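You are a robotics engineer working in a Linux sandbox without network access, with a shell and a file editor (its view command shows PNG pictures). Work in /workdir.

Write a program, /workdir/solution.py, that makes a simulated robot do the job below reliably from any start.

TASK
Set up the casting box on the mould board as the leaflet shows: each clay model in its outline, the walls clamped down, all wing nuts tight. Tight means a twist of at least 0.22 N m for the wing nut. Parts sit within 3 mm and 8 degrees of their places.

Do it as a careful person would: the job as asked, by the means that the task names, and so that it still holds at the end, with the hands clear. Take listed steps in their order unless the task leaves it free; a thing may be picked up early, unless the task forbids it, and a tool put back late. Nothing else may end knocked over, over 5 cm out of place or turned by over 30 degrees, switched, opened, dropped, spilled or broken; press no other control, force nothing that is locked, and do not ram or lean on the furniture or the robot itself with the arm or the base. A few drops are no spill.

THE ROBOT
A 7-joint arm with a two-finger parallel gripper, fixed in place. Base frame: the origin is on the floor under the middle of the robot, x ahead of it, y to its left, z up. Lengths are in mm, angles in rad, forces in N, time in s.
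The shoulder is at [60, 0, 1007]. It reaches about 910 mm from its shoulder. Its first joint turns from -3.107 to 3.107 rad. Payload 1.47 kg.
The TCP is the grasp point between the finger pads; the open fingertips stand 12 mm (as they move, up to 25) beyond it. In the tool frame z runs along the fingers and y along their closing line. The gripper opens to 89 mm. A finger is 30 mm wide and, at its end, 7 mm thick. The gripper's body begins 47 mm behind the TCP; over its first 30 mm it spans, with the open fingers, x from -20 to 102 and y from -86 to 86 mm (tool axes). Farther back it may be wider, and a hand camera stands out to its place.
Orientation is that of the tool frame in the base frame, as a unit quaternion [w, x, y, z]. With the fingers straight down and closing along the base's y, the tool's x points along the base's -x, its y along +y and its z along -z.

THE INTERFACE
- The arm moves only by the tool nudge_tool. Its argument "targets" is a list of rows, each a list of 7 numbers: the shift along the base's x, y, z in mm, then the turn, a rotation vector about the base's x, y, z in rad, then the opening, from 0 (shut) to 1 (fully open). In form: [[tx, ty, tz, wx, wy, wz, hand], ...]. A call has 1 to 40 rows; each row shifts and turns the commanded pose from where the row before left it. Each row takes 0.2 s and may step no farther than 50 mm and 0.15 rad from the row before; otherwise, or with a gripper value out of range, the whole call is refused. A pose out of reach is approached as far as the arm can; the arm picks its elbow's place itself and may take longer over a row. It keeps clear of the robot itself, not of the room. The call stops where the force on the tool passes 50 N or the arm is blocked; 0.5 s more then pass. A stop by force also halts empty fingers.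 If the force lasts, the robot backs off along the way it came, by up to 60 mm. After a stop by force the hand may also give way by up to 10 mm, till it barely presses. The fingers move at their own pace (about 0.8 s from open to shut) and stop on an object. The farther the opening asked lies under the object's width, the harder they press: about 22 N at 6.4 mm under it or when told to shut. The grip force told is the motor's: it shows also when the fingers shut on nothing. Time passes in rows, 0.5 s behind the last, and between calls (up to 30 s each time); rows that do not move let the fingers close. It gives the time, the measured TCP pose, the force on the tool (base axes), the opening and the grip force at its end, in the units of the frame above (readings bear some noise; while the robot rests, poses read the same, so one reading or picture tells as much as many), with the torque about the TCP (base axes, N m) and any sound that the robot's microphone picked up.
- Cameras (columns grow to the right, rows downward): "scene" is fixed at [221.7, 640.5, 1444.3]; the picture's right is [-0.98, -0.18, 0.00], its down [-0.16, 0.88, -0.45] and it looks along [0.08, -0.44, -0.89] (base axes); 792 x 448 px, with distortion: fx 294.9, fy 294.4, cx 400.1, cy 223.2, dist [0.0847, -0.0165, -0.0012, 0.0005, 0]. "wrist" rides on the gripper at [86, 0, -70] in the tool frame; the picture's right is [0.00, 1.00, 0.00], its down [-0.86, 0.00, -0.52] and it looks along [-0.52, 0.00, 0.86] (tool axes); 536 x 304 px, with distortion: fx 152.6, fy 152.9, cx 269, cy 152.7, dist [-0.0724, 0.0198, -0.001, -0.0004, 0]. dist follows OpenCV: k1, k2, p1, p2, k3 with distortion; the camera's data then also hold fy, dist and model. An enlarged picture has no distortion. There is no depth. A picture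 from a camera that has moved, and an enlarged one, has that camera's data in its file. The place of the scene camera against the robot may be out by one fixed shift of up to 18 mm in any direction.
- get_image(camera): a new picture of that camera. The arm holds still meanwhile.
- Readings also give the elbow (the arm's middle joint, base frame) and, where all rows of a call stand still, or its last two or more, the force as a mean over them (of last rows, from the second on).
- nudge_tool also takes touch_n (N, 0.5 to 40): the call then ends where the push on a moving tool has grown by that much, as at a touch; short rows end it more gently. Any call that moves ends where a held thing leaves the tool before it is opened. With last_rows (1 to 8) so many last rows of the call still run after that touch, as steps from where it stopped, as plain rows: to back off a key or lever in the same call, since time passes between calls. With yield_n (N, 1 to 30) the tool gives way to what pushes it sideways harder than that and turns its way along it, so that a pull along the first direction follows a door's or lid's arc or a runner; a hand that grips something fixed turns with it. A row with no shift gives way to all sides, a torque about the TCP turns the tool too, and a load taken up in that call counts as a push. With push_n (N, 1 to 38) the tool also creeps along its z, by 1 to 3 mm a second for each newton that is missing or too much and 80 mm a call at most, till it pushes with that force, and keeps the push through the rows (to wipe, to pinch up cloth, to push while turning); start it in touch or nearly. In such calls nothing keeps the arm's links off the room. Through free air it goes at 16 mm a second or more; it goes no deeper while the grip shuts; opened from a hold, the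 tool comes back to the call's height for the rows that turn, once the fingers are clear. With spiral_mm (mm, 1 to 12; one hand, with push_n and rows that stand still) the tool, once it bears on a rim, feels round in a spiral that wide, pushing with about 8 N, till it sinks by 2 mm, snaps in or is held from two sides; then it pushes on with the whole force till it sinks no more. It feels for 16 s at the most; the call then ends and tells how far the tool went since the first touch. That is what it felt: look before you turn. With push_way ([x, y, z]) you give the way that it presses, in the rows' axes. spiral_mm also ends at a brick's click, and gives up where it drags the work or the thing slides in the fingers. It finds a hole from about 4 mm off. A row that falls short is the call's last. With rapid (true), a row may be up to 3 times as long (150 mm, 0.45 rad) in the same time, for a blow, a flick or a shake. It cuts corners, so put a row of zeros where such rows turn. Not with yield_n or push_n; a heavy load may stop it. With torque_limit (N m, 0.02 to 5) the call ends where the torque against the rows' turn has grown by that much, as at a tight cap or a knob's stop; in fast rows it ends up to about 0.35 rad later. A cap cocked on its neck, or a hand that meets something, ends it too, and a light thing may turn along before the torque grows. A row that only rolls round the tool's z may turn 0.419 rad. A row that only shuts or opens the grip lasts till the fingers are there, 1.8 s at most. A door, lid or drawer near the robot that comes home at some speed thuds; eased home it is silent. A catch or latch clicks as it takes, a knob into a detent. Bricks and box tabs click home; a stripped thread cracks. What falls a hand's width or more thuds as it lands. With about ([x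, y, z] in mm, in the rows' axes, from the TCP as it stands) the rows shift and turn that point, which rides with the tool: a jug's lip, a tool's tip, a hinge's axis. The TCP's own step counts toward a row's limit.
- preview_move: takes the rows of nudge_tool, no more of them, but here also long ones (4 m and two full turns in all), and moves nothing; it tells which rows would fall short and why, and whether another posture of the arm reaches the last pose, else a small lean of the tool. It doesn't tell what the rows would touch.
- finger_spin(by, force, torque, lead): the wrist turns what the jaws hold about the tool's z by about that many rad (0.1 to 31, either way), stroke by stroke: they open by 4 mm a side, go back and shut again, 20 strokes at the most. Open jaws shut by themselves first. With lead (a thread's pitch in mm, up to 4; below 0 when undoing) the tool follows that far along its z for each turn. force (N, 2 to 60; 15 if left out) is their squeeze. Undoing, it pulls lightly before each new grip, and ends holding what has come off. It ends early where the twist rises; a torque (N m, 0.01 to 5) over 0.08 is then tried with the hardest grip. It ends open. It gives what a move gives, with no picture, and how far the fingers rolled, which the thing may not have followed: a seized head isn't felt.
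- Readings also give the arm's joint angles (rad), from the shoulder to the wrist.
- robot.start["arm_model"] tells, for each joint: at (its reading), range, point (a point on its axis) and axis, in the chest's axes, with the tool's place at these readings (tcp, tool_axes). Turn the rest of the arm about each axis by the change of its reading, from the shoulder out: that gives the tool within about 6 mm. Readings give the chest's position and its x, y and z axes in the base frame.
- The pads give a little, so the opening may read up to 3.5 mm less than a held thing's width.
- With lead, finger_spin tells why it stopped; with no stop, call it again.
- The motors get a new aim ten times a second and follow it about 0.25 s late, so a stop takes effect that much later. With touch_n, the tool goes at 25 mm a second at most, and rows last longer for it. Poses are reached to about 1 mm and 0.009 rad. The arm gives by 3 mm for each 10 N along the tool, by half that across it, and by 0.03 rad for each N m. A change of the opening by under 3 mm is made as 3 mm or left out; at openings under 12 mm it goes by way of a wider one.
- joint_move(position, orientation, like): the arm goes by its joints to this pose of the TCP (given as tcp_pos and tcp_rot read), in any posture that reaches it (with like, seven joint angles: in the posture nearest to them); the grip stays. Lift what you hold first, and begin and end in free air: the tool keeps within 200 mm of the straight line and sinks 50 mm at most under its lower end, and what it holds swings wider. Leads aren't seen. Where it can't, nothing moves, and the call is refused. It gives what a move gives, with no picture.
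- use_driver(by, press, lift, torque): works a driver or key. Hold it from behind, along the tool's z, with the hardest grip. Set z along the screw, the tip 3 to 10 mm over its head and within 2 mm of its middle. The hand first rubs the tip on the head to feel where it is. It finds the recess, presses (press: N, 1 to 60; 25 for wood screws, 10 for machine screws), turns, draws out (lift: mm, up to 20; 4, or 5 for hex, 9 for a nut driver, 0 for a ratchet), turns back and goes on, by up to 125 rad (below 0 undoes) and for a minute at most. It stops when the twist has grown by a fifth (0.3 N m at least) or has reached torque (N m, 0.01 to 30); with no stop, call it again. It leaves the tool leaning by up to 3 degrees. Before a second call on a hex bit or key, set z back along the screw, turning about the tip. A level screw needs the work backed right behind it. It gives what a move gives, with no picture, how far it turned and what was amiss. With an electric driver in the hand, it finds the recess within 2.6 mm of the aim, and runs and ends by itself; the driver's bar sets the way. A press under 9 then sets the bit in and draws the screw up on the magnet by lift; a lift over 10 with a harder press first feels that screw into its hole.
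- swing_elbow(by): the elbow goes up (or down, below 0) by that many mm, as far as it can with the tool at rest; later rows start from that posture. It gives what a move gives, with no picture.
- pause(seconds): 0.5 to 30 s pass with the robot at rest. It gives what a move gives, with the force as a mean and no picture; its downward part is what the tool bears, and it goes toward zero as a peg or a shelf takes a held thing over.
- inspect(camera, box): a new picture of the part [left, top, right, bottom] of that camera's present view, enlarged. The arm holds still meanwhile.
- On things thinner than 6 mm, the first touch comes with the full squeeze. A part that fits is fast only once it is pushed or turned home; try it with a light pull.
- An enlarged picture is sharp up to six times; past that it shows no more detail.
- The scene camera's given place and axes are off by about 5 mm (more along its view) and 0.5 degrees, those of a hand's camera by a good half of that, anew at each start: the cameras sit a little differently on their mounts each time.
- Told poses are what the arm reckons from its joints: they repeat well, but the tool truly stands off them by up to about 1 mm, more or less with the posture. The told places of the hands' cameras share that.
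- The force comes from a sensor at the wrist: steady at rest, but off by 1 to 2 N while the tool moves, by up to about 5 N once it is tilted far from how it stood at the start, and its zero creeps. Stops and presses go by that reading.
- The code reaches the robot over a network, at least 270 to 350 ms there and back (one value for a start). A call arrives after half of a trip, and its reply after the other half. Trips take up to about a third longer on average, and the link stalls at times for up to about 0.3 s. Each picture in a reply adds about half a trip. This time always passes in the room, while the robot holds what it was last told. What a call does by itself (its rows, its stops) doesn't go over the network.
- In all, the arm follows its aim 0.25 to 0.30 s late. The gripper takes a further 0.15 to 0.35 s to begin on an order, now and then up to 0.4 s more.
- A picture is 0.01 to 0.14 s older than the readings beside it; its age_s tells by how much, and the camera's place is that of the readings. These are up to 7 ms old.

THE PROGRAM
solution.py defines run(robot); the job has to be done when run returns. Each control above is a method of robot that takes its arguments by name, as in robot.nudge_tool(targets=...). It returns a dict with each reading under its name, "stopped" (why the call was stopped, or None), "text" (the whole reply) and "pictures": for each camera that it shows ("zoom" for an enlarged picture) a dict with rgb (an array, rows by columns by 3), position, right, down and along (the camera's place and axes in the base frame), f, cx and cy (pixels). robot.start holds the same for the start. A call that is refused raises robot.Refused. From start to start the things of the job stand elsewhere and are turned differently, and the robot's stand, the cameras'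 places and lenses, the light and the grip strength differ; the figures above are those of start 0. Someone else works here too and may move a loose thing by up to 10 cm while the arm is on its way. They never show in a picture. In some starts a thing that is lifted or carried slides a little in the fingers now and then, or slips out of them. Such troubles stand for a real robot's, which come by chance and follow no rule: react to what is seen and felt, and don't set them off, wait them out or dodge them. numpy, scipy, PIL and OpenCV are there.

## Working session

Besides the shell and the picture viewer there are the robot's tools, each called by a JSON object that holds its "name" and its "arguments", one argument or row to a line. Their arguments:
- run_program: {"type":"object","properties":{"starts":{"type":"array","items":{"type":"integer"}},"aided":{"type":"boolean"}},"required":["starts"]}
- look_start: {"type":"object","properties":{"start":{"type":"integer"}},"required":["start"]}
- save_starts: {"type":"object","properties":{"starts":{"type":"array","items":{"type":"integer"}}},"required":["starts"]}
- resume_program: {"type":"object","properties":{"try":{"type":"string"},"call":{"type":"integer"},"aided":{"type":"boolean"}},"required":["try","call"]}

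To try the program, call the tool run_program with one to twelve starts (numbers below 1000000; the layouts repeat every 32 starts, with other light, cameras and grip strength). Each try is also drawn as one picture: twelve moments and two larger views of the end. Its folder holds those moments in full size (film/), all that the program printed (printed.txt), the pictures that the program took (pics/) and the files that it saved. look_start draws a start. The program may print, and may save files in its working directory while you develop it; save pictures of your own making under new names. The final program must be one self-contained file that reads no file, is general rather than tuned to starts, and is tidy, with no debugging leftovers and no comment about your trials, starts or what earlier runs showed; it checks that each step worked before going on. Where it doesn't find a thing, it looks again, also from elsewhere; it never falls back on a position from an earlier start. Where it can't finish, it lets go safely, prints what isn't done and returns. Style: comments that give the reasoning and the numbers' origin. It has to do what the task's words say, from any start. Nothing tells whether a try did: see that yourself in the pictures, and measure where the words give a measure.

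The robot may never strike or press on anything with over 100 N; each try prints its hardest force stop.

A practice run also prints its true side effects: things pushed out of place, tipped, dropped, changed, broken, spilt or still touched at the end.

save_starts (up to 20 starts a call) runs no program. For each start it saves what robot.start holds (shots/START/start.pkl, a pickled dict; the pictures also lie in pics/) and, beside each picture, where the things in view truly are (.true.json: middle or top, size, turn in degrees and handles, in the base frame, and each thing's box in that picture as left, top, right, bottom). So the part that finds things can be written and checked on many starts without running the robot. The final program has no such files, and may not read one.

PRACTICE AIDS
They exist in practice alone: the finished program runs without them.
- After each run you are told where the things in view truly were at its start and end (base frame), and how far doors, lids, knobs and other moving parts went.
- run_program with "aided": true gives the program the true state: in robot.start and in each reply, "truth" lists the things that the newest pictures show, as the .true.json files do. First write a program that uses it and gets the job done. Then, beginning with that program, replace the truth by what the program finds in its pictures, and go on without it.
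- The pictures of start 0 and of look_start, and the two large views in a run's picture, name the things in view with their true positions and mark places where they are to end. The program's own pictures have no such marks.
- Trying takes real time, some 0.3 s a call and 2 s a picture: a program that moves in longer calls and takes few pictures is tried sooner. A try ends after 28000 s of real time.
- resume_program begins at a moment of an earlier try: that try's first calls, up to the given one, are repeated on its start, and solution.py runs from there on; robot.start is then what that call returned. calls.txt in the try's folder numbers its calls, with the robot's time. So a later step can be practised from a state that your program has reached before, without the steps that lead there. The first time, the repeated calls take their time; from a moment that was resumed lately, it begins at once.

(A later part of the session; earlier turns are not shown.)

```bash
cd /workdir && cat dev/p1.py dev/p2.py dev/p3.py
```

```text
import contextlib
import functools
import itertools

import cv2
import numpy as np
from scipy import fft, ndimage, optimize
from scipy.spatial.transform import Rotation

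# ---------------------------------------------------------------------------
# Poses are 4 x 4 matrices; lengths are in mm, angles in rad.
# ---------------------------------------------------------------------------
UP = np.array([0.0, 0.0, 1.0])


def pose(p=(0, 0, 0), turn=(0, 0, 0)):
    """The pose at p, turned by the rotation vector turn."""
    T = np.eye(4)
    T[:3, :3] = Rotation.from_rotvec(turn).as_matrix()
    T[:3, 3] = p
    return T


def flat(x, y, z, yaw=0.0):
    return pose((x, y, z), (0, 0, yaw))


def inv(T):
    return np.linalg.inv(T)


def apply(T, points):
    return np.asarray(points, float) @ T[:3, :3].T + T[:3, 3]


def rotvec(T):
    return Rotation.from_matrix(T[:3, :3]).as_rotvec()


def yaw_of(T):
    return np.arctan2(T[1, 0], T[0, 0])


def lean_of(T):
    """The angle between a pose's z axis and the vertical."""
    return np.arccos(np.clip(T[2, 2], -1, 1))


def wrap(angle, period=2 * np.pi):
    return (angle + period / 2) % period - period / 2


def unit(v):
    v = np.asarray(v, float)
    return v / np.maximum(np.linalg.norm(v, axis=-1, keepdims=True), 1e-9)


def shifted(T, shift):
    """T moved by a shift in the outer frame."""
    return pose(shift) @ T


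def turned(point, turn):
    """The turn by a rotation vector about a point."""
    return pose(point, turn) @ pose(-point)


def box(points, T, margin):
    """The corners of a box round points that are given in the frame T."""
    return apply(T, list(itertools.product(*zip(points.min(0) - margin, points.max(0) + margin))))


def stepped(T, step, axes):
    """T shifted by step[:3] and turned about its origin by step[3:], both given in axes."""
    out = T.copy()
    out[:3, :3] = Rotation.from_rotvec(axes @ step[3:]).as_matrix() @ T[:3, :3]
    out[:3, 3] += axes @ step[:3]
    return out


def difference(T, start, axes):
    """The step that leads from start to T (the inverse of stepped)."""
    return np.r_[axes.T @ (T[:3, 3] - start[:3, 3]), axes.T @ rotvec(T @ inv(start))]


# ---------------------------------------------------------------------------
# Shapes: unions of convex prisms, with the edges that a camera can see.
# ---------------------------------------------------------------------------
def oval(x, y, a, b=None, sides=40):
    t = np.linspace(0, 2 * np.pi, sides, endpoint=False)
    return np.c_[x + a * np.cos(t), y + (b or a) * np.sin(t)]


def rect(x0, x1, y0, y1):
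    return np.array([[x0, y0], [x1, y0], [x1, y1], [x0, y1]], float)


def mirrored(*polygons):
    """The polygons and their mirror images across x = 0."""
    return [np.array(p, float) * (s, 1) for p in polygons for s in (1, -1)]


# Stands a prism that is drawn in x and y up, so that its drawing lies in x and z.
STANDING = pose(turn=(np.pi / 2, 0, 0))


class Shape:
    lines = False

    def __init__(self, prisms, holes=(), step=1.5, bevel=0.0):
        """prisms: (convex polygon, from z, to z[, frame]); holes: rims as (x, y, z, radius, facing).

        The edges are sampled every step mm. bevel is how far rounding sets an edge back.
        """
        self.hulls, self.corners, samples = [], [], []
        for polygon, z0, z1, *frame in prisms:
            samples.append(self._add_prism(np.array(polygon, float), z0, z1, *frame or [np.eye(4)], step))
        samples = np.vstack(samples)
        point, _, face_a, face_b = np.split(samples[:, :12], 4, axis=1)
        # An edge that lies inside the union or flush in a neighbour's face doesn't show.
        buried = self.holds(point + 0.2 * face_a - 0.1 * face_b) | self.holds(point + 0.2 * face_b - 0.1 * face_a)
        samples[:, :3] -= bevel * unit(face_a + face_b) * samples[:, 12:]
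        samples = [samples[~buried]]
        for x, y, z, radius, facing in holes:
            t = np.linspace(0, 2 * np.pi, 28, endpoint=False)
            out = np.c_[np.cos(t), np.sin(t), 0 * t]
            face = np.tile(facing * UP, (len(t), 1))
            samples.append(np.c_[(x, y, z) + radius * out, np.cross(UP, out), face, face, 1 + 0 * t])
        samples = np.vstack(samples)
        self.point, self.tangent, self.face_a, self.face_b = np.split(samples[:, :12], 4, axis=1)
        self.sharp = samples[:, 12] > 0
        self.bevel = bevel
        self.vertices = np.vstack(self.corners)
        self.middle = (self.vertices.min(0) + self.vertices.max(0)) / 2
        self.radius = np.linalg.norm(self.vertices - self.middle, axis=1).max()
        marks = np.linspace(self.vertices.min(0), self.vertices.max(0), 19)[1::2]
        lattice = np.array(list(itertools.product(*marks.T)))
        self.inner = lattice[self.holds(lattice)]

    def _add_prism(self, a, z0, z1, frame, step):
        if cv2.contourArea(a.astype(np.float32), True) < 0:
            a = a[::-1]
        low, high = (np.c_[a, np.full(len(a), z)] for z in (z0, z1))
        side = unit(np.cross(np.roll(low, -1, 0) - low, UP))
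        edges = []
        for i in range(len(a)):
            j = (i + 1) % len(a)
            # Sides that meet at under 25 degrees stand for one curved face.
            edges += [(low[i], low[j], side[i], -UP, 1), (high[i], high[j], side[i], UP, 1),
                      (low[j], high[j], side[i], side[j], side[i] @ side[j] < 0.9)]
        samples = []
        for p, q, face_a, face_b, sharp in edges:
            n = max(1, round(np.linalg.norm(q - p) / step))
            points = apply(frame, p + (np.arange(n)[:, None] + 0.5) / n * (q - p))
            ways = np.array([unit(q - p), face_a, face_b]) @ frame[:3, :3].T
            samples.append(np.c_[points, np.tile(np.r_[ways.ravel(), sharp], (n, 1))])
        normals = np.vstack([side, UP, -UP]) @ frame[:3, :3].T
        self.hulls.append((normals, (normals * apply(frame, np.vstack([low, high[0], low[0]]))).sum(1)))
        self.corners.append(apply(frame, np.vstack([low, high])))
        return np.vstack(samples)

    def holds(self, points):
        return np.any([(points @ normals.T < offsets).all(1) for normals, offsets in self.hulls], axis=0)

    def hides(self, points, eye, margin):
        """Which points the shape, grown by margin, hides from the eye (all in its own frame)."""
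        ray, hidden = eye - points, np.zeros(len(points), bool)
        if (np.linalg.norm(np.cross(unit(ray), self.middle - eye), axis=1) > self.radius + 2).all():
            return hidden
        for normals, offsets in self.hulls:
            rate = ray @ normals.T + 1e-9
            cut = (offsets + margin - points @ normals.T) / rate
            enter = np.where(rate < 0, cut, 0).max(1).clip(0)
            hidden |= np.where(rate > 0, cut, 1).min(1).clip(None, 1) > enter
        return hidden

    def edges_from(self, eye):
        """Indices of the edge samples that show from a point in the shape's own frame."""
        ray = eye - self.point
        front_a, front_b = (ray * self.face_a).sum(1) > 0, (ray * self.face_b).sum(1) > 0
        seen = np.flatnonzero(np.where(self.sharp, front_a | front_b, front_a != front_b))
        return seen[~self.hides(self.point[seen], eye, -0.15 - self.bevel)]

    def edges_seen(self, T, picture, screens=()):
        """Indices of the edge samples that show in a picture with the shape at T."""
        if not picture.shows(apply(T, self.point), 4).any():
            return np.zeros(0, int)
        seen = self.edges_from(apply(inv(T), picture.eye))
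        return seen[picture.sees(apply(T, self.point[seen]), screens)]


# ---------------------------------------------------------------------------
# Pictures, and fitting shapes to the edges in them.
# ---------------------------------------------------------------------------
def told_camera(data):
    T = np.eye(4)
    u, _, v = np.linalg.svd(np.array([data["right"], data["down"], data["along"]]).T)
    T[:3, :3], T[:3, 3] = u @ v, data["position"]
    return T


class Picture:
    def __init__(self, data, correction=np.eye(4), screens=(), white=None):
        """correction: the camera's true pose in the frame of its told pose. screens: the fingers.

        white: the tone in which this camera shows the board.
        """
        self.rgb, self.screens, self.white = data["rgb"], list(screens), white
        self.f = np.array([data["f"], data.get("fy", data["f"])])
        self.centre = np.array([data["cx"], data["cy"]]) - 0.5    # told from the first pixel's corner
        self.dist = data.get("dist")
        self.told = told_camera(data)
        self.correct(correction)
        # The square root evens out the contrast of edges in light and in shade.
        self.tone = cv2.GaussianBlur(np.sqrt(self.rgb.astype(np.float32) + 8), (0, 0), 0.9)
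        # A slope under this is no edge. Most of a picture is plain, so its median roughness is the camera's grain.
        self.faint = max(0.08, 2.5 * np.median(np.linalg.norm(np.diff(self.tone, 2, axis=0), axis=2)))
        self._tensors = {}

    def correct(self, correction):
        self.camera = self.told @ correction
        self.eye = self.camera[:3, 3]

    def local(self, points):
        return (points - self.eye) @ self.camera[:3, :3]

    def project(self, points):
        X = self.local(np.asarray(points, float))
        xy = X[..., :2] / np.maximum(X[..., 2:], 1e-3)
        if self.dist is not None:
            k1, k2, p1, p2, k3 = self.dist
            x, y = xy[..., 0].clip(-4, 4), xy[..., 1].clip(-4, 4)
            r2 = x * x + y * y
            k = 1 + r2 * (k1 + r2 * (k2 + r2 * k3))
            k = np.where(r2 < 5, k, 9)    # the lens polynomial means nothing far outside the view
            xy = np.stack([x * k + 2 * p1 * x * y + p2 * (r2 + 2 * x * x),
                           y * k + 2 * p2 * x * y + p1 * (r2 + 2 * y * y)], -1)
        return xy * self.f + self.centre

    def shows(self, points, border=0):
        uv = self.project(points)
        size = np.array(self.rgb.shape[1::-1])
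        return (self.local(points)[..., 2] > 5) & (uv >= border).all(-1) & (uv <= size - 1 - border).all(-1)

    def sees(self, points, screens):
        """Indices of the points in view. screens: things, as (shape, pose), that may stand in the way."""
        seen = np.flatnonzero(self.shows(points, 4))
        for shape, place in self.screens + list(screens):
            seen = seen[~shape.hides(apply(inv(place), points[seen]), apply(inv(place), self.eye), 0.7)]
        return seen

    def pixels_per_mm(self, points):
        return self.f[0] / self.local(points)[..., 2]

    def sample(self, image, pixels):
        uv = pixels.astype(np.float32)
        return cv2.remap(image, uv[..., 0], uv[..., 1], cv2.INTER_LINEAR, borderMode=cv2.BORDER_REPLICATE)

    def across(self, points, tangents):
        """The pixels of edge points and the edges' normals in the picture."""
        uv = self.project(points)
        return uv, unit(self.project(points + 0.2 * tangents) - uv)[:, ::-1] * (1, -1)

    def edge_score(self, pixels, normals, blur):
        """From 0 to 1: how well the picture, blurred by so many pixels, shows an edge with this normal."""
        blur = max(1, round(blur))
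        if blur not in self._tensors:
            tone = cv2.GaussianBlur(self.tone, (0, 0), blur)
            gx, gy = (cv2.Sobel(tone, -1, i, 1 - i, scale=blur / 8) for i in (1, 0))
            self._tensors[blur] = np.dstack([(gx * gx).sum(2), (gx * gy).sum(2), (gy * gy).sum(2)])
        xx, xy, yy = np.moveaxis(self.sample(self._tensors[blur], pixels), -1, 0)
        nx, ny = normals.T
        over = xx * nx * nx + 2 * xy * nx * ny + yy * ny * ny
        strength = (np.sqrt(over.clip(0)) - 1.5 * np.sqrt((xx + yy - over).clip(0))).clip(0)
        return strength / (strength + 0.3)

    def find_edges(self, points, tangents, reach, lines=False):
        """Looks reach mm to both sides of predicted edge points (or of thin dark lines).

        Returns the pixels found, the normals, and a weight from 0 to 1 for each.
        """
        uv, normals = self.across(points, tangents)
        span = np.maximum(reach * self.pixels_per_mm(points), 2.0)
        steps = np.arange(-np.ceil(span.max()) - 2, np.ceil(span.max()) + 2.1, 0.5)
        middles = [self.project(points + along * tangents)[:, None] for along in (-0.6, 0, 0.6)]
        profile = np.mean([self.sample(self.tone, m + steps[:, None] * normals[:, None]) for m in middles], axis=0)
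        if lines:
            strength = ndimage.gaussian_filter1d(profile.mean(2), 2.0, axis=1, order=2).clip(0) * 16
        else:
            strength = np.linalg.norm(np.gradient(profile, axis=1), axis=2) * 2
        left, mid, right = strength[:, :-2], strength[:, 1:-1], strength[:, 2:]
        near = np.exp(-(steps[1:-1] / span[:, None]) ** 2) * (np.abs(steps[1:-1]) <= span[:, None])
        merit = (mid >= left) & (mid > right) & (mid > self.faint)
        merit = merit * mid / (mid + 0.4) * near
        best = (np.arange(len(uv)), merit.argmax(1))
        left, mid, right = left[best], mid[best], right[best]
        offset = steps[1:-1][best[1]] + 0.25 * (right - left) / np.maximum(2 * mid - left - right, 1e-6)
        weight = np.where(merit[best] > 0, mid / (mid + 2.5 * self.faint), 0)
        return uv + np.where(weight > 0, offset, 0)[:, None] * normals, normals, weight


class Fit:
    """A fitted pose. support: the share of the edges in view that were found where it puts them."""

    def __init__(self, T, support, count):
        self.T, self.support, self.count = T, support, count


def refine(shape, T, pictures, spread, axes=np.eye(3), expected=None, screens=(),
           reaches=(2.5, 1.8, 1.2, 0.8, 0.6, 0.5)):
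    """Gauss-Newton fit of a shape's edges, starting at T and searching ever less far.

    spread: how far the pose may be from expected (three shifts and three turns, in axes).
    """
    expected = T if expected is None else expected
    nudges = np.diag([0.1] * 3 + [0.002] * 3)
    support = count = 0
    for reach in reaches:
        matches = []
        for picture in pictures:
            seen = shape.edges_seen(T, picture, screens)
            if len(seen):
                points = apply(T, shape.point[seen])
                found = picture.find_edges(points, shape.tangent[seen] @ T[:3, :3].T, reach, shape.lines)
                matches.append((picture, shape.point[seen], picture.pixels_per_mm(points), *found))
        if not matches:
            return Fit(T, 0, 0)

        def misses(T):
            return np.concatenate([((p.project(apply(T, points)) - uv) * normals).sum(1) / scale
                                   for p, points, scale, uv, normals, _ in matches])

        trust = np.concatenate([m[-1] for m in matches])
        for _ in range(2):
            miss = misses(T)
            J = np.array([(misses(stepped(T, n, axes)) - miss) / n.sum() for n in nudges]).T
            # Neighbouring samples share their errors, so each counts as good to 0.5 mm only.
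< truncated lines 338-391 >
..._outline():
    t = np.linspace(-1, 1, 25)[:-1]
    half = np.c_[12.8 * (1 - t * t) ** 0.75, 22.8 * t]
    return [np.vstack([half, -half])]


# Each model's place on the board and the convex pieces of its outline.
MODELS = {
    "owl": ((-60, 32), [oval(0, -6, 17), oval(0, 9, 16, 11)] + mirrored([(15.6, 23.6), (15.4, 11), (5.2, 18)])),
    "bear": ((0, 32), [oval(0, -3, 19, 17)] + mirrored(oval(14, 13, 7, sides=24))),
    "pig": ((60, 32), [oval(0, -2, 19, 17)] + mirrored([(19.8, 19.6), (17.4, 4), (4.3, 13)])),
    "paw": ((-60, -32), [oval(0, -6.2, 17, 14), rect(-12, 12, 0, 13)]
            + mirrored(oval(14.8, 5.6, 6.7, 7.8, 24), oval(6, 14.7, 6.2, 6.9, 24))),
    "heart": ((0, -32), [np.array([(0, -20.9), (18, -0.1), (0, 7), (-18, -0.1)])] + mirrored(oval(9.5, 7, 11))),
    "leaf": ((60, -32), leaf_outline()),
}
# Two pegs in each outline go into two holes in the model's back.
PEG_PLACES = {"owl": ((0, 10), (0, -10)), "bear": ((9, -2), (-9, -2)), "pig": ((7, 6), (-7, -7)),
              "paw": ((-7, 5), (7, -8)), "heart": ((7, 3), (-7, 3)), "leaf": ((0, 7), (0, -7))}


def wall_shape(half_length, slot, slots_up):
    """A 9 mm board with two slots, half its height deep and chamfered at their mouths."""
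    a, b, c, h = slot - SLOT / 2, slot + SLOT / 2, 2.0, WALL_HEIGHT
    pieces = [np.array([(-a, 0), (a, 0), (a, h - c), (a - c, h), (c - a, h), (-a, h - c)]),
              rect(-half_length, half_length, 0, 25.4)]
    pieces += mirrored([(b, 0), (half_length, 0), (half_length, h), (b + c, h), (b, h - c)])
    return Shape([(p if slots_up else (0, h) + p * (1, -1), -4.5, 4.5, STANDING) for p in pieces],
                 step=2.0, bevel=0.3)


def bar_shape():
    t = np.linspace(0, np.pi / 2, 6)
    corner = np.c_[128.5 + 4.5 * np.cos(t), 7.5 + 4.5 * np.sin(t)]
    outline = np.vstack([corner, corner[::-1] * (-1, 1), -corner, corner[::-1] * (1, -1)])
    return Shape([(outline, 0, BAR_THICK)], [(s * STUD_Y, 0, BAR_THICK, 4.75, 1) for s in (1, -1)],
                 step=2.5, bevel=0.15)


def nut_shape():
    """The origin is in the middle of the hub's foot, the wings spread along x."""
    wing = [(7, 1), (12.1, 2), (NUT_SPAN / 2, 9.9), (NUT_SPAN / 2, NUT_HEIGHT), (12.9, NUT_HEIGHT), (7, 11)]
    return Shape([(oval(0, 0, NUT_HUB, sides=28), 0, 10.9)] + [(w, -2, 2, STANDING) for w in mirrored(wing)],
                 [(0, 0, 0, 4.25, -1), (0, 0, 10.9, 4.25, 1)], step=1.0, bevel=0.15)


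def board_shape():
    def fields(half, groove):
        return [(-half, -groove - GROOVE_HALF), (GROOVE_HALF - groove, groove - GROOVE_HALF),
                (groove + GROOVE_HALF, half)]

    x, y = BOARD_HALF
    prisms = [(rect(-x, x, -y, y), -BOARD_THICK, -GROOVE_DEPTH)]
    prisms += [(rect(*a, *b), -BOARD_THICK, 0) for a in fields(x, GROOVE_X) for b in fields(y, GROOVE_Y)]
    return Shape(prisms, step=3.0, bevel=0.3)


SHAPES = {name: Shape([(p, 0, MODEL_THICK) for p in pieces]) for name, (_, pieces) in MODELS.items()}
SHAPES.update({
    "long wall": wall_shape(124.0, GROOVE_X, True),
    "short wall": wall_shape(96.0, GROOVE_Y, False),
    "bar": bar_shape(),
    "washer": Shape([(oval(0, 0, 11), 0, WASHER_THICK)], [(0, 0, WASHER_THICK, 4.6, 1), (0, 0, 0, 4.6, -1)],
                    bevel=0.3),
    "nut": nut_shape(),
    # The leaflet is an A3 sheet on a card stand, leaning back by 25 degrees.
    "leaflet": Shape([([(-97, 0), (97, 0), (29, 269)], -210, 210, flat(0, 0, 0, np.pi / 2) @ STANDING)], step=5.0),
    "tub": Shape([(oval(0, 0, 62), 0, 102), (oval(0, 0, 66.5), 102, 113)], step=4.0),
})
BOARD = board_shape()
PEGS = Shape([(oval(*np.add(place, peg), 2.6, sides=8), 0, 7)
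              for name, (place, _) in MODELS.items() for peg in PEG_PLACES[name]], step=7)
RACK = Shape([(rect(-57, 57, -88, 88), 0, 17)], step=50)
# A stud ends in a 1 mm chamfer.
STUD = Shape([(oval(0, 0, 3.95, sides=20), 0, STUD_TOP - 1)], [(0, 0, STUD_TOP, 3.0, 1)], step=2.0)


class Outlines:
    """The lines printed on the board, which run 1.5 mm outside the models. They are fitted like a shape."""
    lines = True

    def __init__(self):
        points, tangents = [], []
        for name, (place, _) in MODELS.items():
            shape = SHAPES[name]
            foot = np.flatnonzero(shape.face_b[:, 2] < -0.5)
            line = shape.point[foot] + 1.5 * shape.face_a[foot]
            clear = np.linalg.norm(line[:, None] - shape.point[foot], axis=2).min(1) > 1.45
            points.append(line[clear] + (*place, 0))
            tangents.append(shape.tangent[foot][clear])
        self.point, self.tangent = np.vstack(points), np.vstack(tangents)

    def edges_seen(self, T, picture, screens=()):
        return np.flatnonzero(picture.shows(apply(T, self.point), 4))


OUTLINES = Outlines()

# Colours against the white of the board, as logarithms: red over green, blue over green, brightness.
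COLOURS = {
    "table": (-0.16, 0.18, -0.8), "board": (0, 0, -0.1), "owl": (0.03, -0.06, -0.6), "bear": (0.38, -0.26, -0.95),
    "pig": (0.28, -0.04, -0.45), "paw": (0.02, -0.025, -0.3), "heart": (0.72, -0.18, -1), "leaf": (-0.16, -0.31, -0.85),
    "long wall": (0.17, -0.26, -0.7), "short wall": (0.24, -0.21, -0.9), "bar": (-0.59, 0.44, -0.8),
    "washer": (-0.02, 0.04, -1.5), "nut": (0.23, -0.85, -1),
}

# The places of the parts in the board frame, in the leaflet's order.
KIT = {name: [flat(*place, 0)] for name, (place, _) in MODELS.items()}
KIT.update({
    "long wall": [flat(0, side * GROOVE_Y, -GROOVE_DEPTH) for side in (1, -1)],
    "short wall": [flat(side * GROOVE_X, 0, -GROOVE_DEPTH, np.pi / 2) for side in (1, -1)],
    "bar": [flat(side * GROOVE_X, 0, WALL_TOP, np.pi / 2) for side in (1, -1)],
    "washer": [flat(x, y, WALL_TOP + BAR_THICK) for x, y in STUDS],
    "nut": [flat(x, y, WALL_TOP + BAR_THICK + WASHER_THICK) for x, y in STUDS],
})

# ---------------------------------------------------------------------------
# The hand and the arm.
# ---------------------------------------------------------------------------
FULL_GAP = 88.7
FINGERS_DOWN = pose(turn=(0, np.pi, 0))
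STILL = np.zeros(6)    # a row that doesn't move


def tip_length(gap):
    """How far the fingertips stand beyond the TCP: they swing on 55 mm links, from 12 out to 25 mm."""
    return np.sqrt(55.0 ** 2 - (gap / 2 - 8.9) ** 2) - 30.0


def box_points(x, y, z, step):
    """Points on the faces of a box, at most step apart."""
    axes = [np.linspace(a, b, int(abs(b - a) / step) + 2) for a, b in (x, y, z)]
    points = np.stack(np.meshgrid(*axes), -1).reshape(-1, 3)
    return points[(np.isclose(points, points.min(0)) | np.isclose(points, points.max(0))).any(1)]


def finger_boxes(gap):
    """A finger is 32 mm wide, 7 mm thick over its last 18 mm and 12 mm thick above."""
    tip = tip_length(gap)
    return [((-16, 16), (side * gap / 2, side * (gap / 2 + thick)), (tip - top, tip - bottom))
            for side in (1, -1) for thick, bottom, top in ((7, 0, 18), (12, 18, 45))]


@functools.lru_cache(None)
def finger_shape(gap):
    links = rect(-16, 16, -gap / 2 - 42, gap / 2 + 42), tip_length(gap) - 90, tip_length(gap) - 45
    return Shape([(rect(*x, *y), *z) for x, y, z in finger_boxes(gap)] + [links], step=20)


@functools.lru_cache(None)
def finger_points(*gaps):
    return np.vstack([box_points(*box, 3.0) for gap in gaps for box in finger_boxes(gap)])


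@functools.lru_cache(None)
def body_points(gap):
    """The rest of the hand in the tool frame, as measured in pictures of it."""
    tip = tip_length(gap)
    boxes = [((-22, 22), (-51, 51), (-90, -47)), ((-37, 37), (-51, 51), (-190, -90)),
             ((-57, -34), (-30, 30), (-120, -78)),    # the cable box
             ((69, 107), (-19, 19), (-103, -64)), ((37, 90), (-10, 10), (-150, -95))]    # camera and bracket
    boxes += [((-14, 14), (side * gap / 2, side * (gap / 2 + out)), (tip - 90, tip - above))    # the links
              for side in (1, -1) for out, above in ((20, 42), (31, 56), (42, 68))]
    return np.vstack([box_points(*box, 10.0) for box in boxes])


# The last links, in the tool frame with the wrist at 0: the sixth joint lies 247 mm behind
# the TCP and 76 mm toward the robot.
WRIST_POINTS = np.vstack([box_points((-45, 45), (-45, 45), (-290, -190), 12.0),
                          box_points((-121, -45), (-75, 75), (-292, -202), 12.0)])


class Failed(Exception):
    """A step didn't work."""


class Arm:
    def __init__(self, robot):
        self.robot = robot
        self._read(robot.start)
        self.aim = self.T
        self.hand = min(1.0, self.gap / FULL_GAP)
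        model, chest = robot.start["arm_model"], np.array(robot.start["chest position"])
        self.zero, self.limits = np.array(model["at"]), np.array(model["range"])
        self.points, self.axes = np.array(model["point"]) + chest, unit(model["axis"])
        self.shoulder = self.points[0]
        self.home = pose(np.array(model["tcp"]) + chest)
        self.home[:3, :3] = Rotation.from_matrix(np.array(model["tool_axes"]).T).as_matrix()

    def _read(self, reply):
        w, x, y, z = reply["tcp_rot"]
        self.T = pose(reply["tcp_pos"], Rotation.from_quat([x, y, z, w]).as_rotvec())
        self.gap, self.joints = reply["finger_gap"], np.array(reply["joint angles"])
        self.force, self.torque = np.array(reply["force"]), np.array(reply["wrist_torque"])
        self.stopped, self.text = reply["stopped"], reply["text"]
        return reply

    def call(self, control, **arguments):
        try:
            return self._read(getattr(self.robot, control)(**arguments))
        except self.robot.Refused as refusal:
            raise Failed(f"the robot refused a move ({refusal})") from refusal

    # A tool pose is described by the bearing, radius and height of the TCP about the shoulder,
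    # the wrist's angle, and the lean from the vertical. Paths that are straight in these
    # keep the same distance from the robot and never cross the wrist's end stop.
    def polar(self, T):
        x, y = T[:2, 3] - self.shoulder[:2]
        bearing, axis = np.arctan2(y, x), np.cross(-UP, T[:3, 2])
        lean = unit(axis) * np.arctan2(np.linalg.norm(axis), -T[2, 2])
        yaw = yaw_of(pose(turn=-lean) @ T @ FINGERS_DOWN)
        return np.r_[bearing, np.hypot(x, y), T[2, 3], wrap(bearing - yaw - np.pi), lean[:2]]

    def cartesian(self, polar):
        bearing, radius, z, wrist, *lean = polar
        x, y = self.shoulder[:2] + radius * np.array([np.cos(bearing), np.sin(bearing)])
        return pose((x, y, z), (*lean, 0)) @ flat(0, 0, 0, bearing - wrist - np.pi) @ FINGERS_DOWN

    def radius(self, point):
        return np.linalg.norm(point[:2] - self.shoulder[:2])

    def posture(self, T):
        """The joints for a tool pose with the elbow straight up (third joint at 0); None if out of reach."""
        bearing, radius, _, wrist, *_ = self.polar(T)
        bend = np.interp(radius, (200, 700), (2.9, 0.9))
        q = np.array([bearing, 1.35 - 0.6 * bend, 0, bend, 0, 1.0, wrist])
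        for _ in range(25):
            turns = Rotation.from_rotvec(self.axes * (q - self.zero)[:, None]).as_matrix()
            chain, axes, points = np.eye(4), [], []
            for R, axis, point in zip(turns, self.axes, self.points):
                axes.append(chain[:3, :3] @ axis)
                points.append(apply(chain, point))
                chain = chain @ np.vstack([np.c_[R, point - R @ point], (0, 0, 0, 1)])
            tool = chain @ self.home
            # Lengths count in units of 300 mm, about a link, to be of a size with the angles.
            error = difference(T, tool, np.eye(3)) / (300, 300, 300, 1, 1, 1)
            if np.linalg.norm(error) < 1e-3:
                inside = (q > self.limits[:, 0] + 0.02).all() and (q < self.limits[:, 1] - 0.02).all()
                return q if inside and q[3] > 0.6 else None    # the arm is stretched straight at 0.4
            J = np.c_[np.cross(axes, tool[:3, 3] - points) / 300, axes].T
            J[:, 2] = 0
            q = q + np.clip(J.T @ np.linalg.solve(J @ J.T + 1e-3 * np.eye(6), error), -0.4, 0.4)
        return None

    def path(self, start, target, step=45.0, turn=0.135):
        """The poses after start on the way to target."""
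        a, b = self.polar(start), self.polar(target)
        b[0] = a[0] + wrap(b[0] - a[0])
        length = np.linalg.norm(target[:3, 3] - start[:3, 3])
        if length < 80 and np.linalg.norm(rotvec(target @ inv(start))) < 0.3:
            way = difference(target, start, np.eye(3))
            n = int(max(length / step, np.linalg.norm(way[3:]) / turn)) + 1
            return [stepped(start, way * (i + 1) / n, np.eye(3)) for i in range(n)]
        d = b - a
        length = np.linalg.norm([d[0] * max(a[1], b[1]), d[1], d[2]])
        n = int(max(length / step, np.hypot(d[0] - d[3], 1.5 * np.linalg.norm(d[4:])) / turn) * 1.05) + 1
        return [self.cartesian(a + d * (i + 1) / n) for i in range(n)]

    def rows(self, steps, gaps=None, **options):
        """Runs steps of the commanded pose, each with its own opening if gaps are given."""
        hands = np.clip(np.divide(gaps, FULL_GAP), 0, 1) if gaps else [self.hand] * len(steps)
        rows = [[*map(float, step), float(hand)] for step, hand in zip(steps, hands)]
        for i in range(0, len(rows), 40):
            self.call("nudge_tool", targets=rows[i:i + 40], **options)
            self.hand = rows[i:i + 40][-1][6]
            if self.stopped:
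                self.aim = self.T
                break
            for row in rows[i:i + 40]:
                self.aim = stepped(self.aim, np.array(row[:6]), np.eye(3))

    def follow(self, poses, rest=2, **options):
        """Moves through the poses; rest rows at the end let the lagging motors arrive."""
        steps = [difference(b, a, np.eye(3)) for a, b in zip([self.aim] + poses, poses)]
        self.rows(steps + [STILL] * rest, **options)

    def move(self, target, step=45.0, turn=0.135, **options):
        self.follow(self.path(self.aim, target, step, turn), **options)

    def error(self, target):
        way = difference(target, self.T, np.eye(3))
        return np.linalg.norm(way[:3]), np.linalg.norm(way[3:])

    def settle(self):
        """At rest in free air the tool is where it was told to go, give or take 0.5 mm: this keeps aim true."""
        self.aim = stepped(self.aim, 0.3 * difference(self.T, self.aim, np.eye(3)), np.eye(3))

    def set_gap(self, gap):
        self.rows([STILL] * 2, [gap] * 2)

    def straighten(self, target):
        """Goes to target by the joints, ending with the elbow over the arm's plane."""
        q = self.posture(target)
        if q is not None:
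            x, y, z, w = Rotation.from_matrix(target[:3, :3]).as_quat()
            with contextlib.suppress(Failed):    # the posture only helps, so a refusal does no harm
                self.call("joint_move", position=target[:3, 3].tolist(), orientation=[w, x, y, z], like=q.tolist())
                self.aim = self.T
```

```bash
cd /workdir && cat dev/p5.py dev/p6.py
```

```text
# ---------------------------------------------------------------------------
# What stands on the table, and how the hand can take it.
# ---------------------------------------------------------------------------
# As an obstacle the leaflet is a stair, so that the hand may work close to its foot.
# The tub is given 12 mm more: it is seen from afar, and is as high as the hand's wide parts.
BULKS = {
    "leaflet": Shape([(rect(-210, 210, 126 * z / 269 - 97, 97), 0, z + 27) for z in range(0, 269, 27)], step=200),
    "tub": Shape([(oval(0, 0, 78.5), 0, 125)], step=200),
    **{name: Shape([(scale * p, 0, MODEL_THICK + relief) for p in pieces for scale, relief in ((1, 0), (0.8, RELIEF))],
                   step=50) for name, (_, pieces) in MODELS.items()},
}
ROBOT_COLUMN = Shape([(oval(0, 0, 80, sides=12), 0, 400)], step=200)
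# A part that is tipped up this far, to about 30 degrees from upright, falls onto its foot.
# Tipped farther, the wrist would touch the table.
TIPPINGS = np.radians((65, 62, 59))
# For a quarter turn the hand first leans the other way; at 44 degrees the camera would touch the table.
HEAD_START, WALL_HEAD_START = np.radians((28, 42))


class Thing:
    def __init__(self, kind, T, askew=False):
        self.kind, self.shape, self.T, self.askew = kind, SHAPES[kind], T, askew
        self.bulk = BULKS.get(kind, self.shape)
        self.long = self.shape.radius > 60
        self.placed = False
        self.bad_grasps = []    # the tool poses from which it wasn't got

    @property
    def centre(self):
        return apply(self.T, self.shape.middle)

    @property
    def foot(self):
        return apply(self.T, self.shape.vertices)[:, 2].min()

    def let_go(self, T, level):
        """Takes the pose in which it ends when it is let go at T on a level surface."""
        self.T = turned(T[:3, 3], righting(self.kind, T)) @ T
        self.T = shifted(self.T, UP * (level + RELIEF * face_down(self) - self.foot))


class Heights:
    """The highest top within a margin of each square millimetre of the table."""
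    HALF = 1000

    def __init__(self, things, floor, margin):
        self.corner = floor[:2] - self.HALF
        self.map = np.full((2 * self.HALF,) * 2, floor[2], np.float32)
        prisms = [apply(T, corners) for shape, T in things for corners in shape.corners]
        for corners in sorted(prisms, key=lambda c: c[:, 2].max()):
            hull = np.round(16 * cv2.convexHull((corners[:, :2] - self.corner).astype(np.float32))).astype(np.int32)
            top = float(max(floor[2], corners[:, 2].max()))
            cv2.fillConvexPoly(self.map, hull, top, shift=4)
            cv2.polylines(self.map, [hull], True, top, int(2 * margin), shift=4)

    def room(self, points):
        """How far the points could sink."""
        x, y = np.round(points[:, :2] - self.corner).astype(int).clip(0, 2 * self.HALF - 1).T
        return (points[:, 2] - self.map[y, x]).min()


class Bench:
    def __init__(self, board, shoulder):
        self.board, self.things, self.rack, self.clutter = board, [], [], []
        self.table = board[2, 3] - BOARD_THICK
        self.floor = np.r_[shoulder[:2], self.table]
        self.fixtures = [(BOARD, board), (PEGS, board)] + [(STUD, board @ flat(x, y, 0)) for x, y in STUDS]
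        self.ground = box(BOARD.vertices, board, 0)[:, :2].astype(np.float32)

    def extend(self, points):
        """The table is known to be there where it is seen, where things have stood on it, and in between."""
        self.ground = cv2.convexHull(np.vstack([self.ground, points[:, :2]]).astype(np.float32))[:, 0]

    def on_table(self, points, margin):
        return all(cv2.pointPolygonTest(self.ground, (float(x), float(y)), True) > margin for x, y, _ in points)

    def on_board(self, thing):
        return (np.abs(apply(inv(self.board), thing.centre)[:2]) < BOARD_HALF).all()

    def loose(self, kind=None):
        return [t for t in self.things if not t.placed and t.kind in KIT and kind in (None, t.kind)]

    def part_at(self, kind, place):
        """The part of this kind that has been put at a place on the board, or None."""
        goal = (self.board @ place)[:2, 3]
        return next((t for t in self.things if t.placed and t.kind == kind and np.linalg.norm(t.T[:2, 3] - goal) < 10),
                    None)

    def screens(self, without=None):
        return self.fixtures + [(t.shape, t.T) for t in self.things if t is not without]

    def heights(self, margin, without=None):
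        things = [(t.bulk, t.T) for t in self.things if t is not without] + [(ROBOT_COLUMN, flat(*self.floor))]
        return Heights(self.fixtures + self.rack + self.clutter + things, self.floor, margin)


def closing_lines(thing):
    """Where level jaws meet the thing at two points straight across, so that it won't turn.

    Gives frames under the middle of those points, with y along the closing line, and the widths.
    """
    points = apply(thing.T, thing.shape.point)
    for turn in np.radians(np.arange(0, 360, 5)):
        frame = flat(*thing.centre[:2], thing.foot, yaw_of(thing.T) + turn)
        x, y, _ = apply(inv(frame), points).T
        a, b = np.meshgrid(x[y > y.max() - 0.25], x[y < y.min() + 0.25])
        # Of the pairs that face each other within 5 degrees, the one nearest the thing's middle.
        middles = (a + b)[np.abs(a - b) < 0.09 * np.ptp(y)] / 2
        if len(middles) and np.ptp(y) < (55 if thing.long else 50):
            yield frame @ flat(middles[np.abs(middles).argmin()], (y.max() + y.min()) / 2, 0), np.ptp(y)


class Grasp:
    def __init__(self, thing, line, width, offset=0.0, lean=(0.0, 0.0), play=7.0):
        """offset: of the fingers along their width. lean: about tool x and y. play: of each open finger."""
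        self.width, self.gap = width, width + 2 * play
        self.least, self.margin = width - 4, 2    # the narrowest grip that will do, and the least room beside a finger
        T = line @ FINGERS_DOWN @ pose(turn=(*lean, 0)) @ pose((offset, 0, -tip_length(width)))
        lowest = apply(T, finger_points(round(width), round(self.gap)))[:, 2].min()
        self.T = shifted(T, UP * (line[2, 3] + tip_height(thing) - lowest))
        self.hold = inv(self.T) @ thing.T    # the thing's pose in the tool frame
        self.way = UP    # from where the hand comes
        # Narrow grips through the thing's middle, with the middle of the pads, hold best.
        astray = np.linalg.norm(line[:2, 3] - thing.centre[:2])
        self.cost = width / 20 + astray / 4 + abs(offset) / thing.shape.radius * 2 + (7 - play) / 4

    def is_like(self, T):
        """Whether the jaws close within 30 mm and 0.3 rad of where they do with the tool at T."""
        return np.linalg.norm(self.T[:3, 3] - T[:3, 3]) < 30 and abs(self.T[:3, 1] @ T[:3, 1]) > np.cos(0.3)


def tip_height(thing):
    """How far over a thing's foot the fingertips end."""
    if thing.kind == "nut":
        return 3.0 if upright(thing) else 0.6    # a lying nut's lower wing is only 4 mm high
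    if "wall" in thing.kind:
        return 30.0 if upright(thing) else 2.4    # above the rack's ribs
    if thing.kind in MODELS and not upright(thing):
        return 2.0 - RELIEF if face_down(thing) else 7.0
    return 1.2 if thing.kind == "washer" else 2.0


def upright(thing):
    return lean_of(thing.T) < 0.7    # a nut's balance point, on the rim of its foot, is at 40 degrees


def on_edge(thing):
    return "wall" in thing.kind and upright(thing)


def dipping(thing):
    return thing.kind == "nut" and lean_of(thing.T) > np.pi / 2 + NUT_DIP / 2


def face_down(thing):
    return thing.kind in MODELS and lean_of(thing.T) > 0.75 * np.pi


def placing_grasps(thing):
    """Upright grasps from which the thing can go straight to its place."""
    if thing.kind == "nut":
        return hub_grasps(thing)
    # Long things are held a little toward the camera's end, which brings a slot or hole into its view.
    offsets = {"long wall": [15], "short wall": [15], "bar": [25]}.get(thing.kind, [0, 5, -5, 10, -10])
    return [Grasp(thing, line, width, offset, play=play) for line, width in closing_lines(thing)
            for offset in offsets for play in (7, 4)]


def hub_grasps(nut):
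    """Grasps across a standing nut's hub, with its wings between the fingers: so it can't twist out of them."""
    return [Grasp(nut, flat(*nut.T[:2, 3], nut.foot, yaw_of(nut.T) + half), 2 * NUT_HUB, play=play)
            for half in (0, np.pi) for play in (7, 4)]


def tipping_grasps(thing):
    """Grasps from which a lying thing is tipped up about the closing line, the camera's side rising.

    What needs a full quarter turn is taken with the hand leaning the other way, and so with a finger's corner.
    """
    if face_down(thing):
        return [Grasp(thing, line, width, 2, (0, -HEAD_START), play)
                for line, width in closing_lines(thing) for play in (7, 4)]
    x, y, _ = thing.T[:3, 2]

    def line(along, up):
        return flat(*apply(thing.T, (along, 0, up))[:2], thing.foot, np.arctan2(-y, -x))

    if thing.kind == "nut":    # by the wing ends, with the fingers' edge 8 mm from its foot
        return [Grasp(thing, line(0, 15.5), NUT_SPAN - 0.5, 10 if dipping(thing) else 8.5, play=play)
                for play in (7, 4)]
    if "wall" in thing.kind:
        # By a tab, with one finger in the slot. A short wall stands on its tabs, and the leaning finger
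        # fits between the table and the slot's end only if it is less than 5 mm deep in the slot.
        up, rise = (27.0, 0.5) if thing.kind == "long wall" else (10.2, 1.8)
        tabs = [shifted(line(end * (thing.shape.vertices[:, 0].max() - TAB / 2), up), UP * rise) for end in (1, -1)]
        return [Grasp(thing, tab, TAB, 0, (0, -WALL_HEAD_START), (SLOT - 7) / 2) for tab in tabs]
    # What stands on its rim is taken across its breadth, with the fingers' edge.
    middle = flat(*thing.centre[:2], thing.foot, np.arctan2(-y, -x))
    across = apply(inv(middle) @ thing.T, thing.shape.vertices)[:, 1]
    middle = middle @ flat(0, (across.max() + across.min()) / 2, 0)
    return [Grasp(thing, middle @ flat(0, 0, 0, half), np.ptp(across), 11, play=play)
            for half in [0] + [np.pi] * (thing.kind == "washer") for play in (7, 4)]


def both_ways(along, across):
    """The turns about tool x and y that lean the hand by these angles about its closing line and across it."""
    return {(a * across, b * along) for a in (1, -1) for b in (1, -1)}


def fetching_grasps(thing, along, across):
    """Any square grasps that lean by these angles."""
    lines, grasps = list(closing_lines(thing)), []
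    if thing.kind == "nut" and not upright(thing):
        # Along its axis a lying nut is 21 mm wide, or 16 where the jaws meet only one wing and turn it.
        x, y, _ = thing.T[:3, 2]
        lines += [(flat(*thing.centre[:2], thing.foot, np.arctan2(y, x) + side * np.pi / 2), 18.5 + 2 * dipping(thing))
                  for side in (1, -1)]
    for line, width in lines:
        for lean in both_ways(along, across):
            if thing.long:
                offsets = [0, 40, -40] + [75, -75] * bool(across)
            else:    # a leaning finger reaches down with one corner only, so the thing is taken 3 mm from that
                offsets = [13 * np.sign(lean[1])] if along else [0, 6, -6, 12, -12]
            grasps += [Grasp(thing, line, width, offset, lean, play) for offset in offsets for play in (6, 3.5)]
    return grasps


def rough_grasps(thing, along, across):
    """Grasps of any part that stands out, for what lies hemmed in or askew: it may turn as the jaws shut."""
    points, grasps = apply(thing.T, thing.shape.point), []
    stations, turns = (range(-90, 91, 15), (0, 180)) if thing.long else ([0], range(0, 360, 15))
    for station, turn in itertools.product(stations, np.radians(turns)):
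        frame = flat(*thing.centre[:2], 0, yaw_of(thing.T) + turn) @ flat(station, 0, 0)
        x, y, z = (local := apply(inv(frame), points))[np.abs(local[:, 0]) < 25].T
        for tips in np.arange(z.min() + 1, z.max() - 3.5, 3):    # the pads need 3.5 mm to hold
            upper = z > tips - 1
            middle = [(v[upper].max() + v[upper].min()) / 2 for v in (x, y)]
            line, width = frame @ flat(*middle, tips - tip_height(thing)), np.ptp(y[upper])
            # Sides that don't face each other at one height tend to spring out of the jaws.
            skew = abs(z[upper][y[upper].argmax()] - z[upper][y[upper].argmin()]) / max(width, 4) * thing.askew
            for lean, play in itertools.product(both_ways(along, across), (5, 2)):
                for offset in [12 * np.sign(lean[1])] if along else [0] if thing.long else (0, 8, -8, 13, -13):
                    grasps.append(Grasp(thing, line, width, offset, lean, play))
                    grasps[-1].margin = 0
                    grasps[-1].cost += 30 / (z.max() - tips) + 2 * min(skew, 1)
    if on_edge(thing) and abs(thing.T[2, 0]) < 0.05:    # jaws that shut over its foot stand a leaning wall up
        wall = Thing(thing.kind, flat(*thing.T[:3, 3], yaw_of(thing.T)))
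        grasps += [Grasp(wall, *line, play=5 + WALL_HEIGHT * lean_of(thing.T)) for line in closing_lines(wall)]
    turn = righting(thing.kind, thing.T)
    if thing.askew and np.linalg.norm(turn) < 0.7:    # so far the hand can tilt with it
        tilt = turned(thing.centre, -turn)
        for grasp in rough_grasps(Thing(thing.kind, inv(tilt) @ thing.T), along, across):
            grasp.T, grasp.way = tilt @ grasp.T, tilt[:3, 2]
            grasps.append(grasp)
    return grasps


# ---------------------------------------------------------------------------
# Looking and moving among the things.
# ---------------------------------------------------------------------------
# The camera's line to what it is aimed at, in the tool frame: nearly along the fingers and well clear of them.
SIGHT = np.array([-0.17, 0, 1])
WRIST_LIMIT = 2.75    # the joint ends at 3.05 and drifts by up to 0.3 against this angle


class NoWay(Failed):
    """A move wasn't begun."""


class FellShort(Failed):
    """The arm ended near its aim, but didn't reach it."""


class Worker:
    def __init__(self, robot):
        self.arm = Arm(robot)
        self.pictures = robot.start["pictures"]
        self.mount = inv(self.arm.T) @ told_camera(self.pictures["wrist"])
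        self.correction, self.white = np.eye(4), None
        self.ceiling = self.pictures["scene"]["position"][2] - 60    # under the scene camera and its boom
        self.bench = None
        self.elbow_play = 0.3    # each move lets the elbow drift sideways a little, which eats up reach
        self.held = self.hold = self.width = None    # the thing in the jaws, its pose there, its width

    def hand_points(self, T, gap):
        wrist = apply(flat(0, 0, 0, -self.arm.polar(T)[3]), WRIST_POINTS)
        return apply(T, np.vstack([body_points(round(gap)), wrist]))

    def moving_points(self, T):
        """Points all over the hand, with the tool at T, and over what it holds."""
        points = [self.hand_points(T, self.arm.gap), apply(T, finger_points(round(self.arm.gap))[::3])]
        return np.vstack(points + ([apply(T @ self.hold, self.held.shape.point)] if self.held else []))

    def headroom(self, T):
        """How far under the ceiling the hand is, where it comes within 170 mm of the scene camera's boom."""
        points, boom = self.hand_points(T, 0), np.array(self.pictures["scene"]["position"][:2])
        along = (points[:, :2] @ boom / (boom @ boom)).clip(0, 1)
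        near = np.linalg.norm(points[:, :2] - np.outer(along, boom), axis=1) < 170
        return self.ceiling - points[near, 2].max(initial=0)

    def reaches(self, T, in_passing=False):
        """Whether the arm gets to T with its wrist bent (a straight wrist may flip) and with headroom.

        Poses in passing have looser limits, so that there is a way between any two that are within the strict ones.
        """
        q, slack = self.arm.posture(T), float(in_passing)
        return (q is not None and q[5] > 0.33 - 0.13 * slack
                and abs(self.arm.polar(T)[3]) < WRIST_LIMIT + 0.1 + 0.05 * slack and self.headroom(T) > -20 * slack)

    def routes(self, start, target):
        """Up, across and down: level with the higher end first, and drawn in toward the robot if need be."""
        def over(T, z):
            poses = (shifted(T, UP * rise) for rise in np.arange(z - T[2, 3], 0, -15))
            return next(filter(self.reaches, poses), T)

        ends = [self.arm.polar(T) for T in (start, target)]
        low, high = sorted(end[2] for end in ends)
        for z in [*np.arange(high, max(high + 1, self.ceiling - 200), 15), *np.arange(high - 20, low, -20)]:
            first, last = over(start, z), over(target, z)
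            for radius in (np.inf, 620, 500, 380):
                if radius == np.inf or radius < max(end[1] for end in ends):
                    middle = [self.arm.cartesian([end[0], min(end[1], radius), z, *end[3:]]) for end in ends]
                    corners = [start, first, *middle, last, target]
                    yield [(a, b) for a, b in zip(corners, corners[1:]) if not np.allclose(a, b, atol=1e-3)]
        yield [(start, target)]

    def travel(self, target):
        """Goes to target by a way that keeps 12 mm beside and 10 mm above everything."""
        arm, heights = self.arm, self.bench.heights(12, self.held)

        def lift(T):    # straight up from a free pose is free
            return any(np.allclose(T[:2], end[:2], atol=1e-3) and T[2, 3] > end[2, 3] - 0.1
                       for end in (arm.aim, target))

        def free(T):    # it isn't known to 25 mm how far down a thing hangs that was taken askew
            return heights.room(self.moving_points(T)) > (35 if self.held and self.held.askew else 10)

        # A part is carried low for as far as the way is free, so that it stays near if it slips.
        level = arm.path(arm.aim, shifted(target, UP * (arm.aim[2, 3] - target[2, 3])), 14, 0.06) if self.held else []
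        routes = itertools.chain(([(arm.aim, start)] + legs for start in list(itertools.takewhile(free, level))[-2:-1]
                                  for legs in self.routes(start, target)), self.routes(arm.aim, target))
        for legs in routes:
            poses = [T for a, b in legs for T in arm.path(a, b, 14, 0.06) if not lift(T)]
            corners = [start for start, _ in legs[1:]]
            if all(map(free, poses)) and all(self.reaches(T, in_passing=True) for T in corners + poses[::4]):
                # It also goes at half speed. The motors lag, so a row of rest keeps them from cutting a corner.
                step = 22 if self.held else 45
                arm.follow([T for a, b in legs for T in arm.path(a, b, step) + [b]], rest=1)
                return self.arrive(target)
        raise NoWay("there is no free way for the hand")

    def move(self, target, step=20.0):
        self.arm.move(target, step)
        self.arrive(target)

    def rise(self, height):
        self.move(shifted(self.arm.aim, UP * height), 15 if self.held else 30)

    def arrive(self, target):
        arm, stopped = self.arm, self.arm.stopped
        self.check_grip()
        distance, angle = arm.error(target)
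        if stopped or distance > 5 or angle > 0.04:
            arm.aim = arm.T
            if stopped:
                raise Failed(f"the arm didn't arrive ({stopped})")
            self.elbow_play = 0.1
            raise FellShort("the arm fell short")
        arm.settle()

    def lower(self, target, step, touch, way=UP):
        """Goes down in a line to target's height or until it touches; gives how far above that it ended."""
        arm, start = self.arm, self.arm.aim
        arm.move(shifted(start, way / way[2] * (target[2, 3] - start[2, 3])), step, touch_n=touch)
        if arm.stopped:    # a touch leaves the commanded pose on the line that it came down
            arm.aim = shifted(start, way / way[2] * (arm.T[2, 3] - start[2, 3]))
        self.check_grip()
        return arm.T[2, 3] - target[2, 3]

    def check_grip(self):
        arm, thing = self.arm, self.held
        if not thing:
            return
        thing.T = arm.T @ self.hold
        if arm.stopped and "force" not in arm.stopped:
            arm.set_gap(0)    # gives empty fingers the time to shut
        if arm.gap < 2.5:    # less than a nut's wing, the thinnest thing here
            fall = self.bench.heights(1, thing).room(apply(thing.T, thing.shape.vertices))
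            self.held, thing.T, thing.askew = None, shifted(thing.T, -UP * max(fall, 0)), True
            raise Failed(f"the {thing.kind} slipped out of the fingers")
        if arm.gap < self.width - 6 and not thing.askew:
            self.width = arm.gap
            raise Failed(f"the {thing.kind} has turned in the fingers")

    def look(self, points):
        """An enlarged picture from the hand camera that holds these points."""
        arm, camera = self.arm, self.arm.T @ self.mount
        lens = Picture({**self.pictures["wrist"], **dict(zip(("right", "down", "along", "position"), camera[:3].T))},
                       self.correction)
        size = np.array(lens.rgb.shape[1::-1])
        pixels = lens.project(points).clip(0, size)
        half = size / 2 * np.clip(((np.ptp(pixels, axis=0) + 4) / size).max(), 1 / 6, 1)
        middle = np.clip((pixels.min(0) + pixels.max(0)) / 2, half, size - half)
        reply = arm.robot.inspect(camera="wrist", box=[round(v) for v in (*(middle - half), *(middle + half))])
        # The fingers are drawn 1 mm wide of their places, lest they hide the edges that they touch.
        fingers = [(finger_shape(round(arm.gap + 2)), arm.T)]
        return Picture(reply["pictures"]["zoom"], self.correction, fingers, self.white)

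    def tool_pose(self, point, wrist, out=0.0, side=0.0):
        """The pose with the TCP at a point, leaning outward and sideways by these angles."""
        bearing, radius, z, *_ = self.arm.polar(flat(*point) @ FINGERS_DOWN)
        c, s = np.cos(bearing), np.sin(bearing)
        return self.arm.cartesian([bearing, radius, z, wrist, out * s + side * c, side * s - out * c])

    def view_pose(self, point, height, wrist, out=0.0, side=0.0):
        """The tool pose from which the camera looks at a point from that height above it."""
        T = self.tool_pose(point, wrist, out, side)
        ray = T[:3, :3] @ SIGHT
        return shifted(T, ray * height / ray[2] - T[:3, :3] @ self.mount[:3, 3])

    def go_to_view(self, point, height, wrist=0.0, out=0.0, side=0.0):
        """Travels to the free view of a point that is most like the one asked for."""
        arm, heights = self.arm, self.bench.heights(14)
        options = sorted(itertools.product((1, 0.87, 0.75, 1.25, 1.5), {wrist, 0, 1.2, -1.2, 2.3, -2.3},
                                           np.arange(-0.36, 0.9, 0.12)),
                         key=lambda o: abs(o[0] - 1) + abs(o[1] - wrist) / 2 + abs(o[2] - out))
        poses = (self.view_pose(point, height * scale, turn, lean, side) for scale, turn, lean in options)
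        free = (T for T in poses if heights.room(self.moving_points(T)) > 15 and self.reaches(T))
        for T in itertools.islice(free, 6):
            with contextlib.suppress(NoWay):
                with contextlib.suppress(FellShort):    # the picture is as good from near by
                    self.travel(T)
                if abs(arm.joints[2]) > self.elbow_play and not side and heights.room(self.moving_points(T)) > 40:
                    arm.straighten(T)
                return
        raise NoWay("there is no free place for the camera")
```

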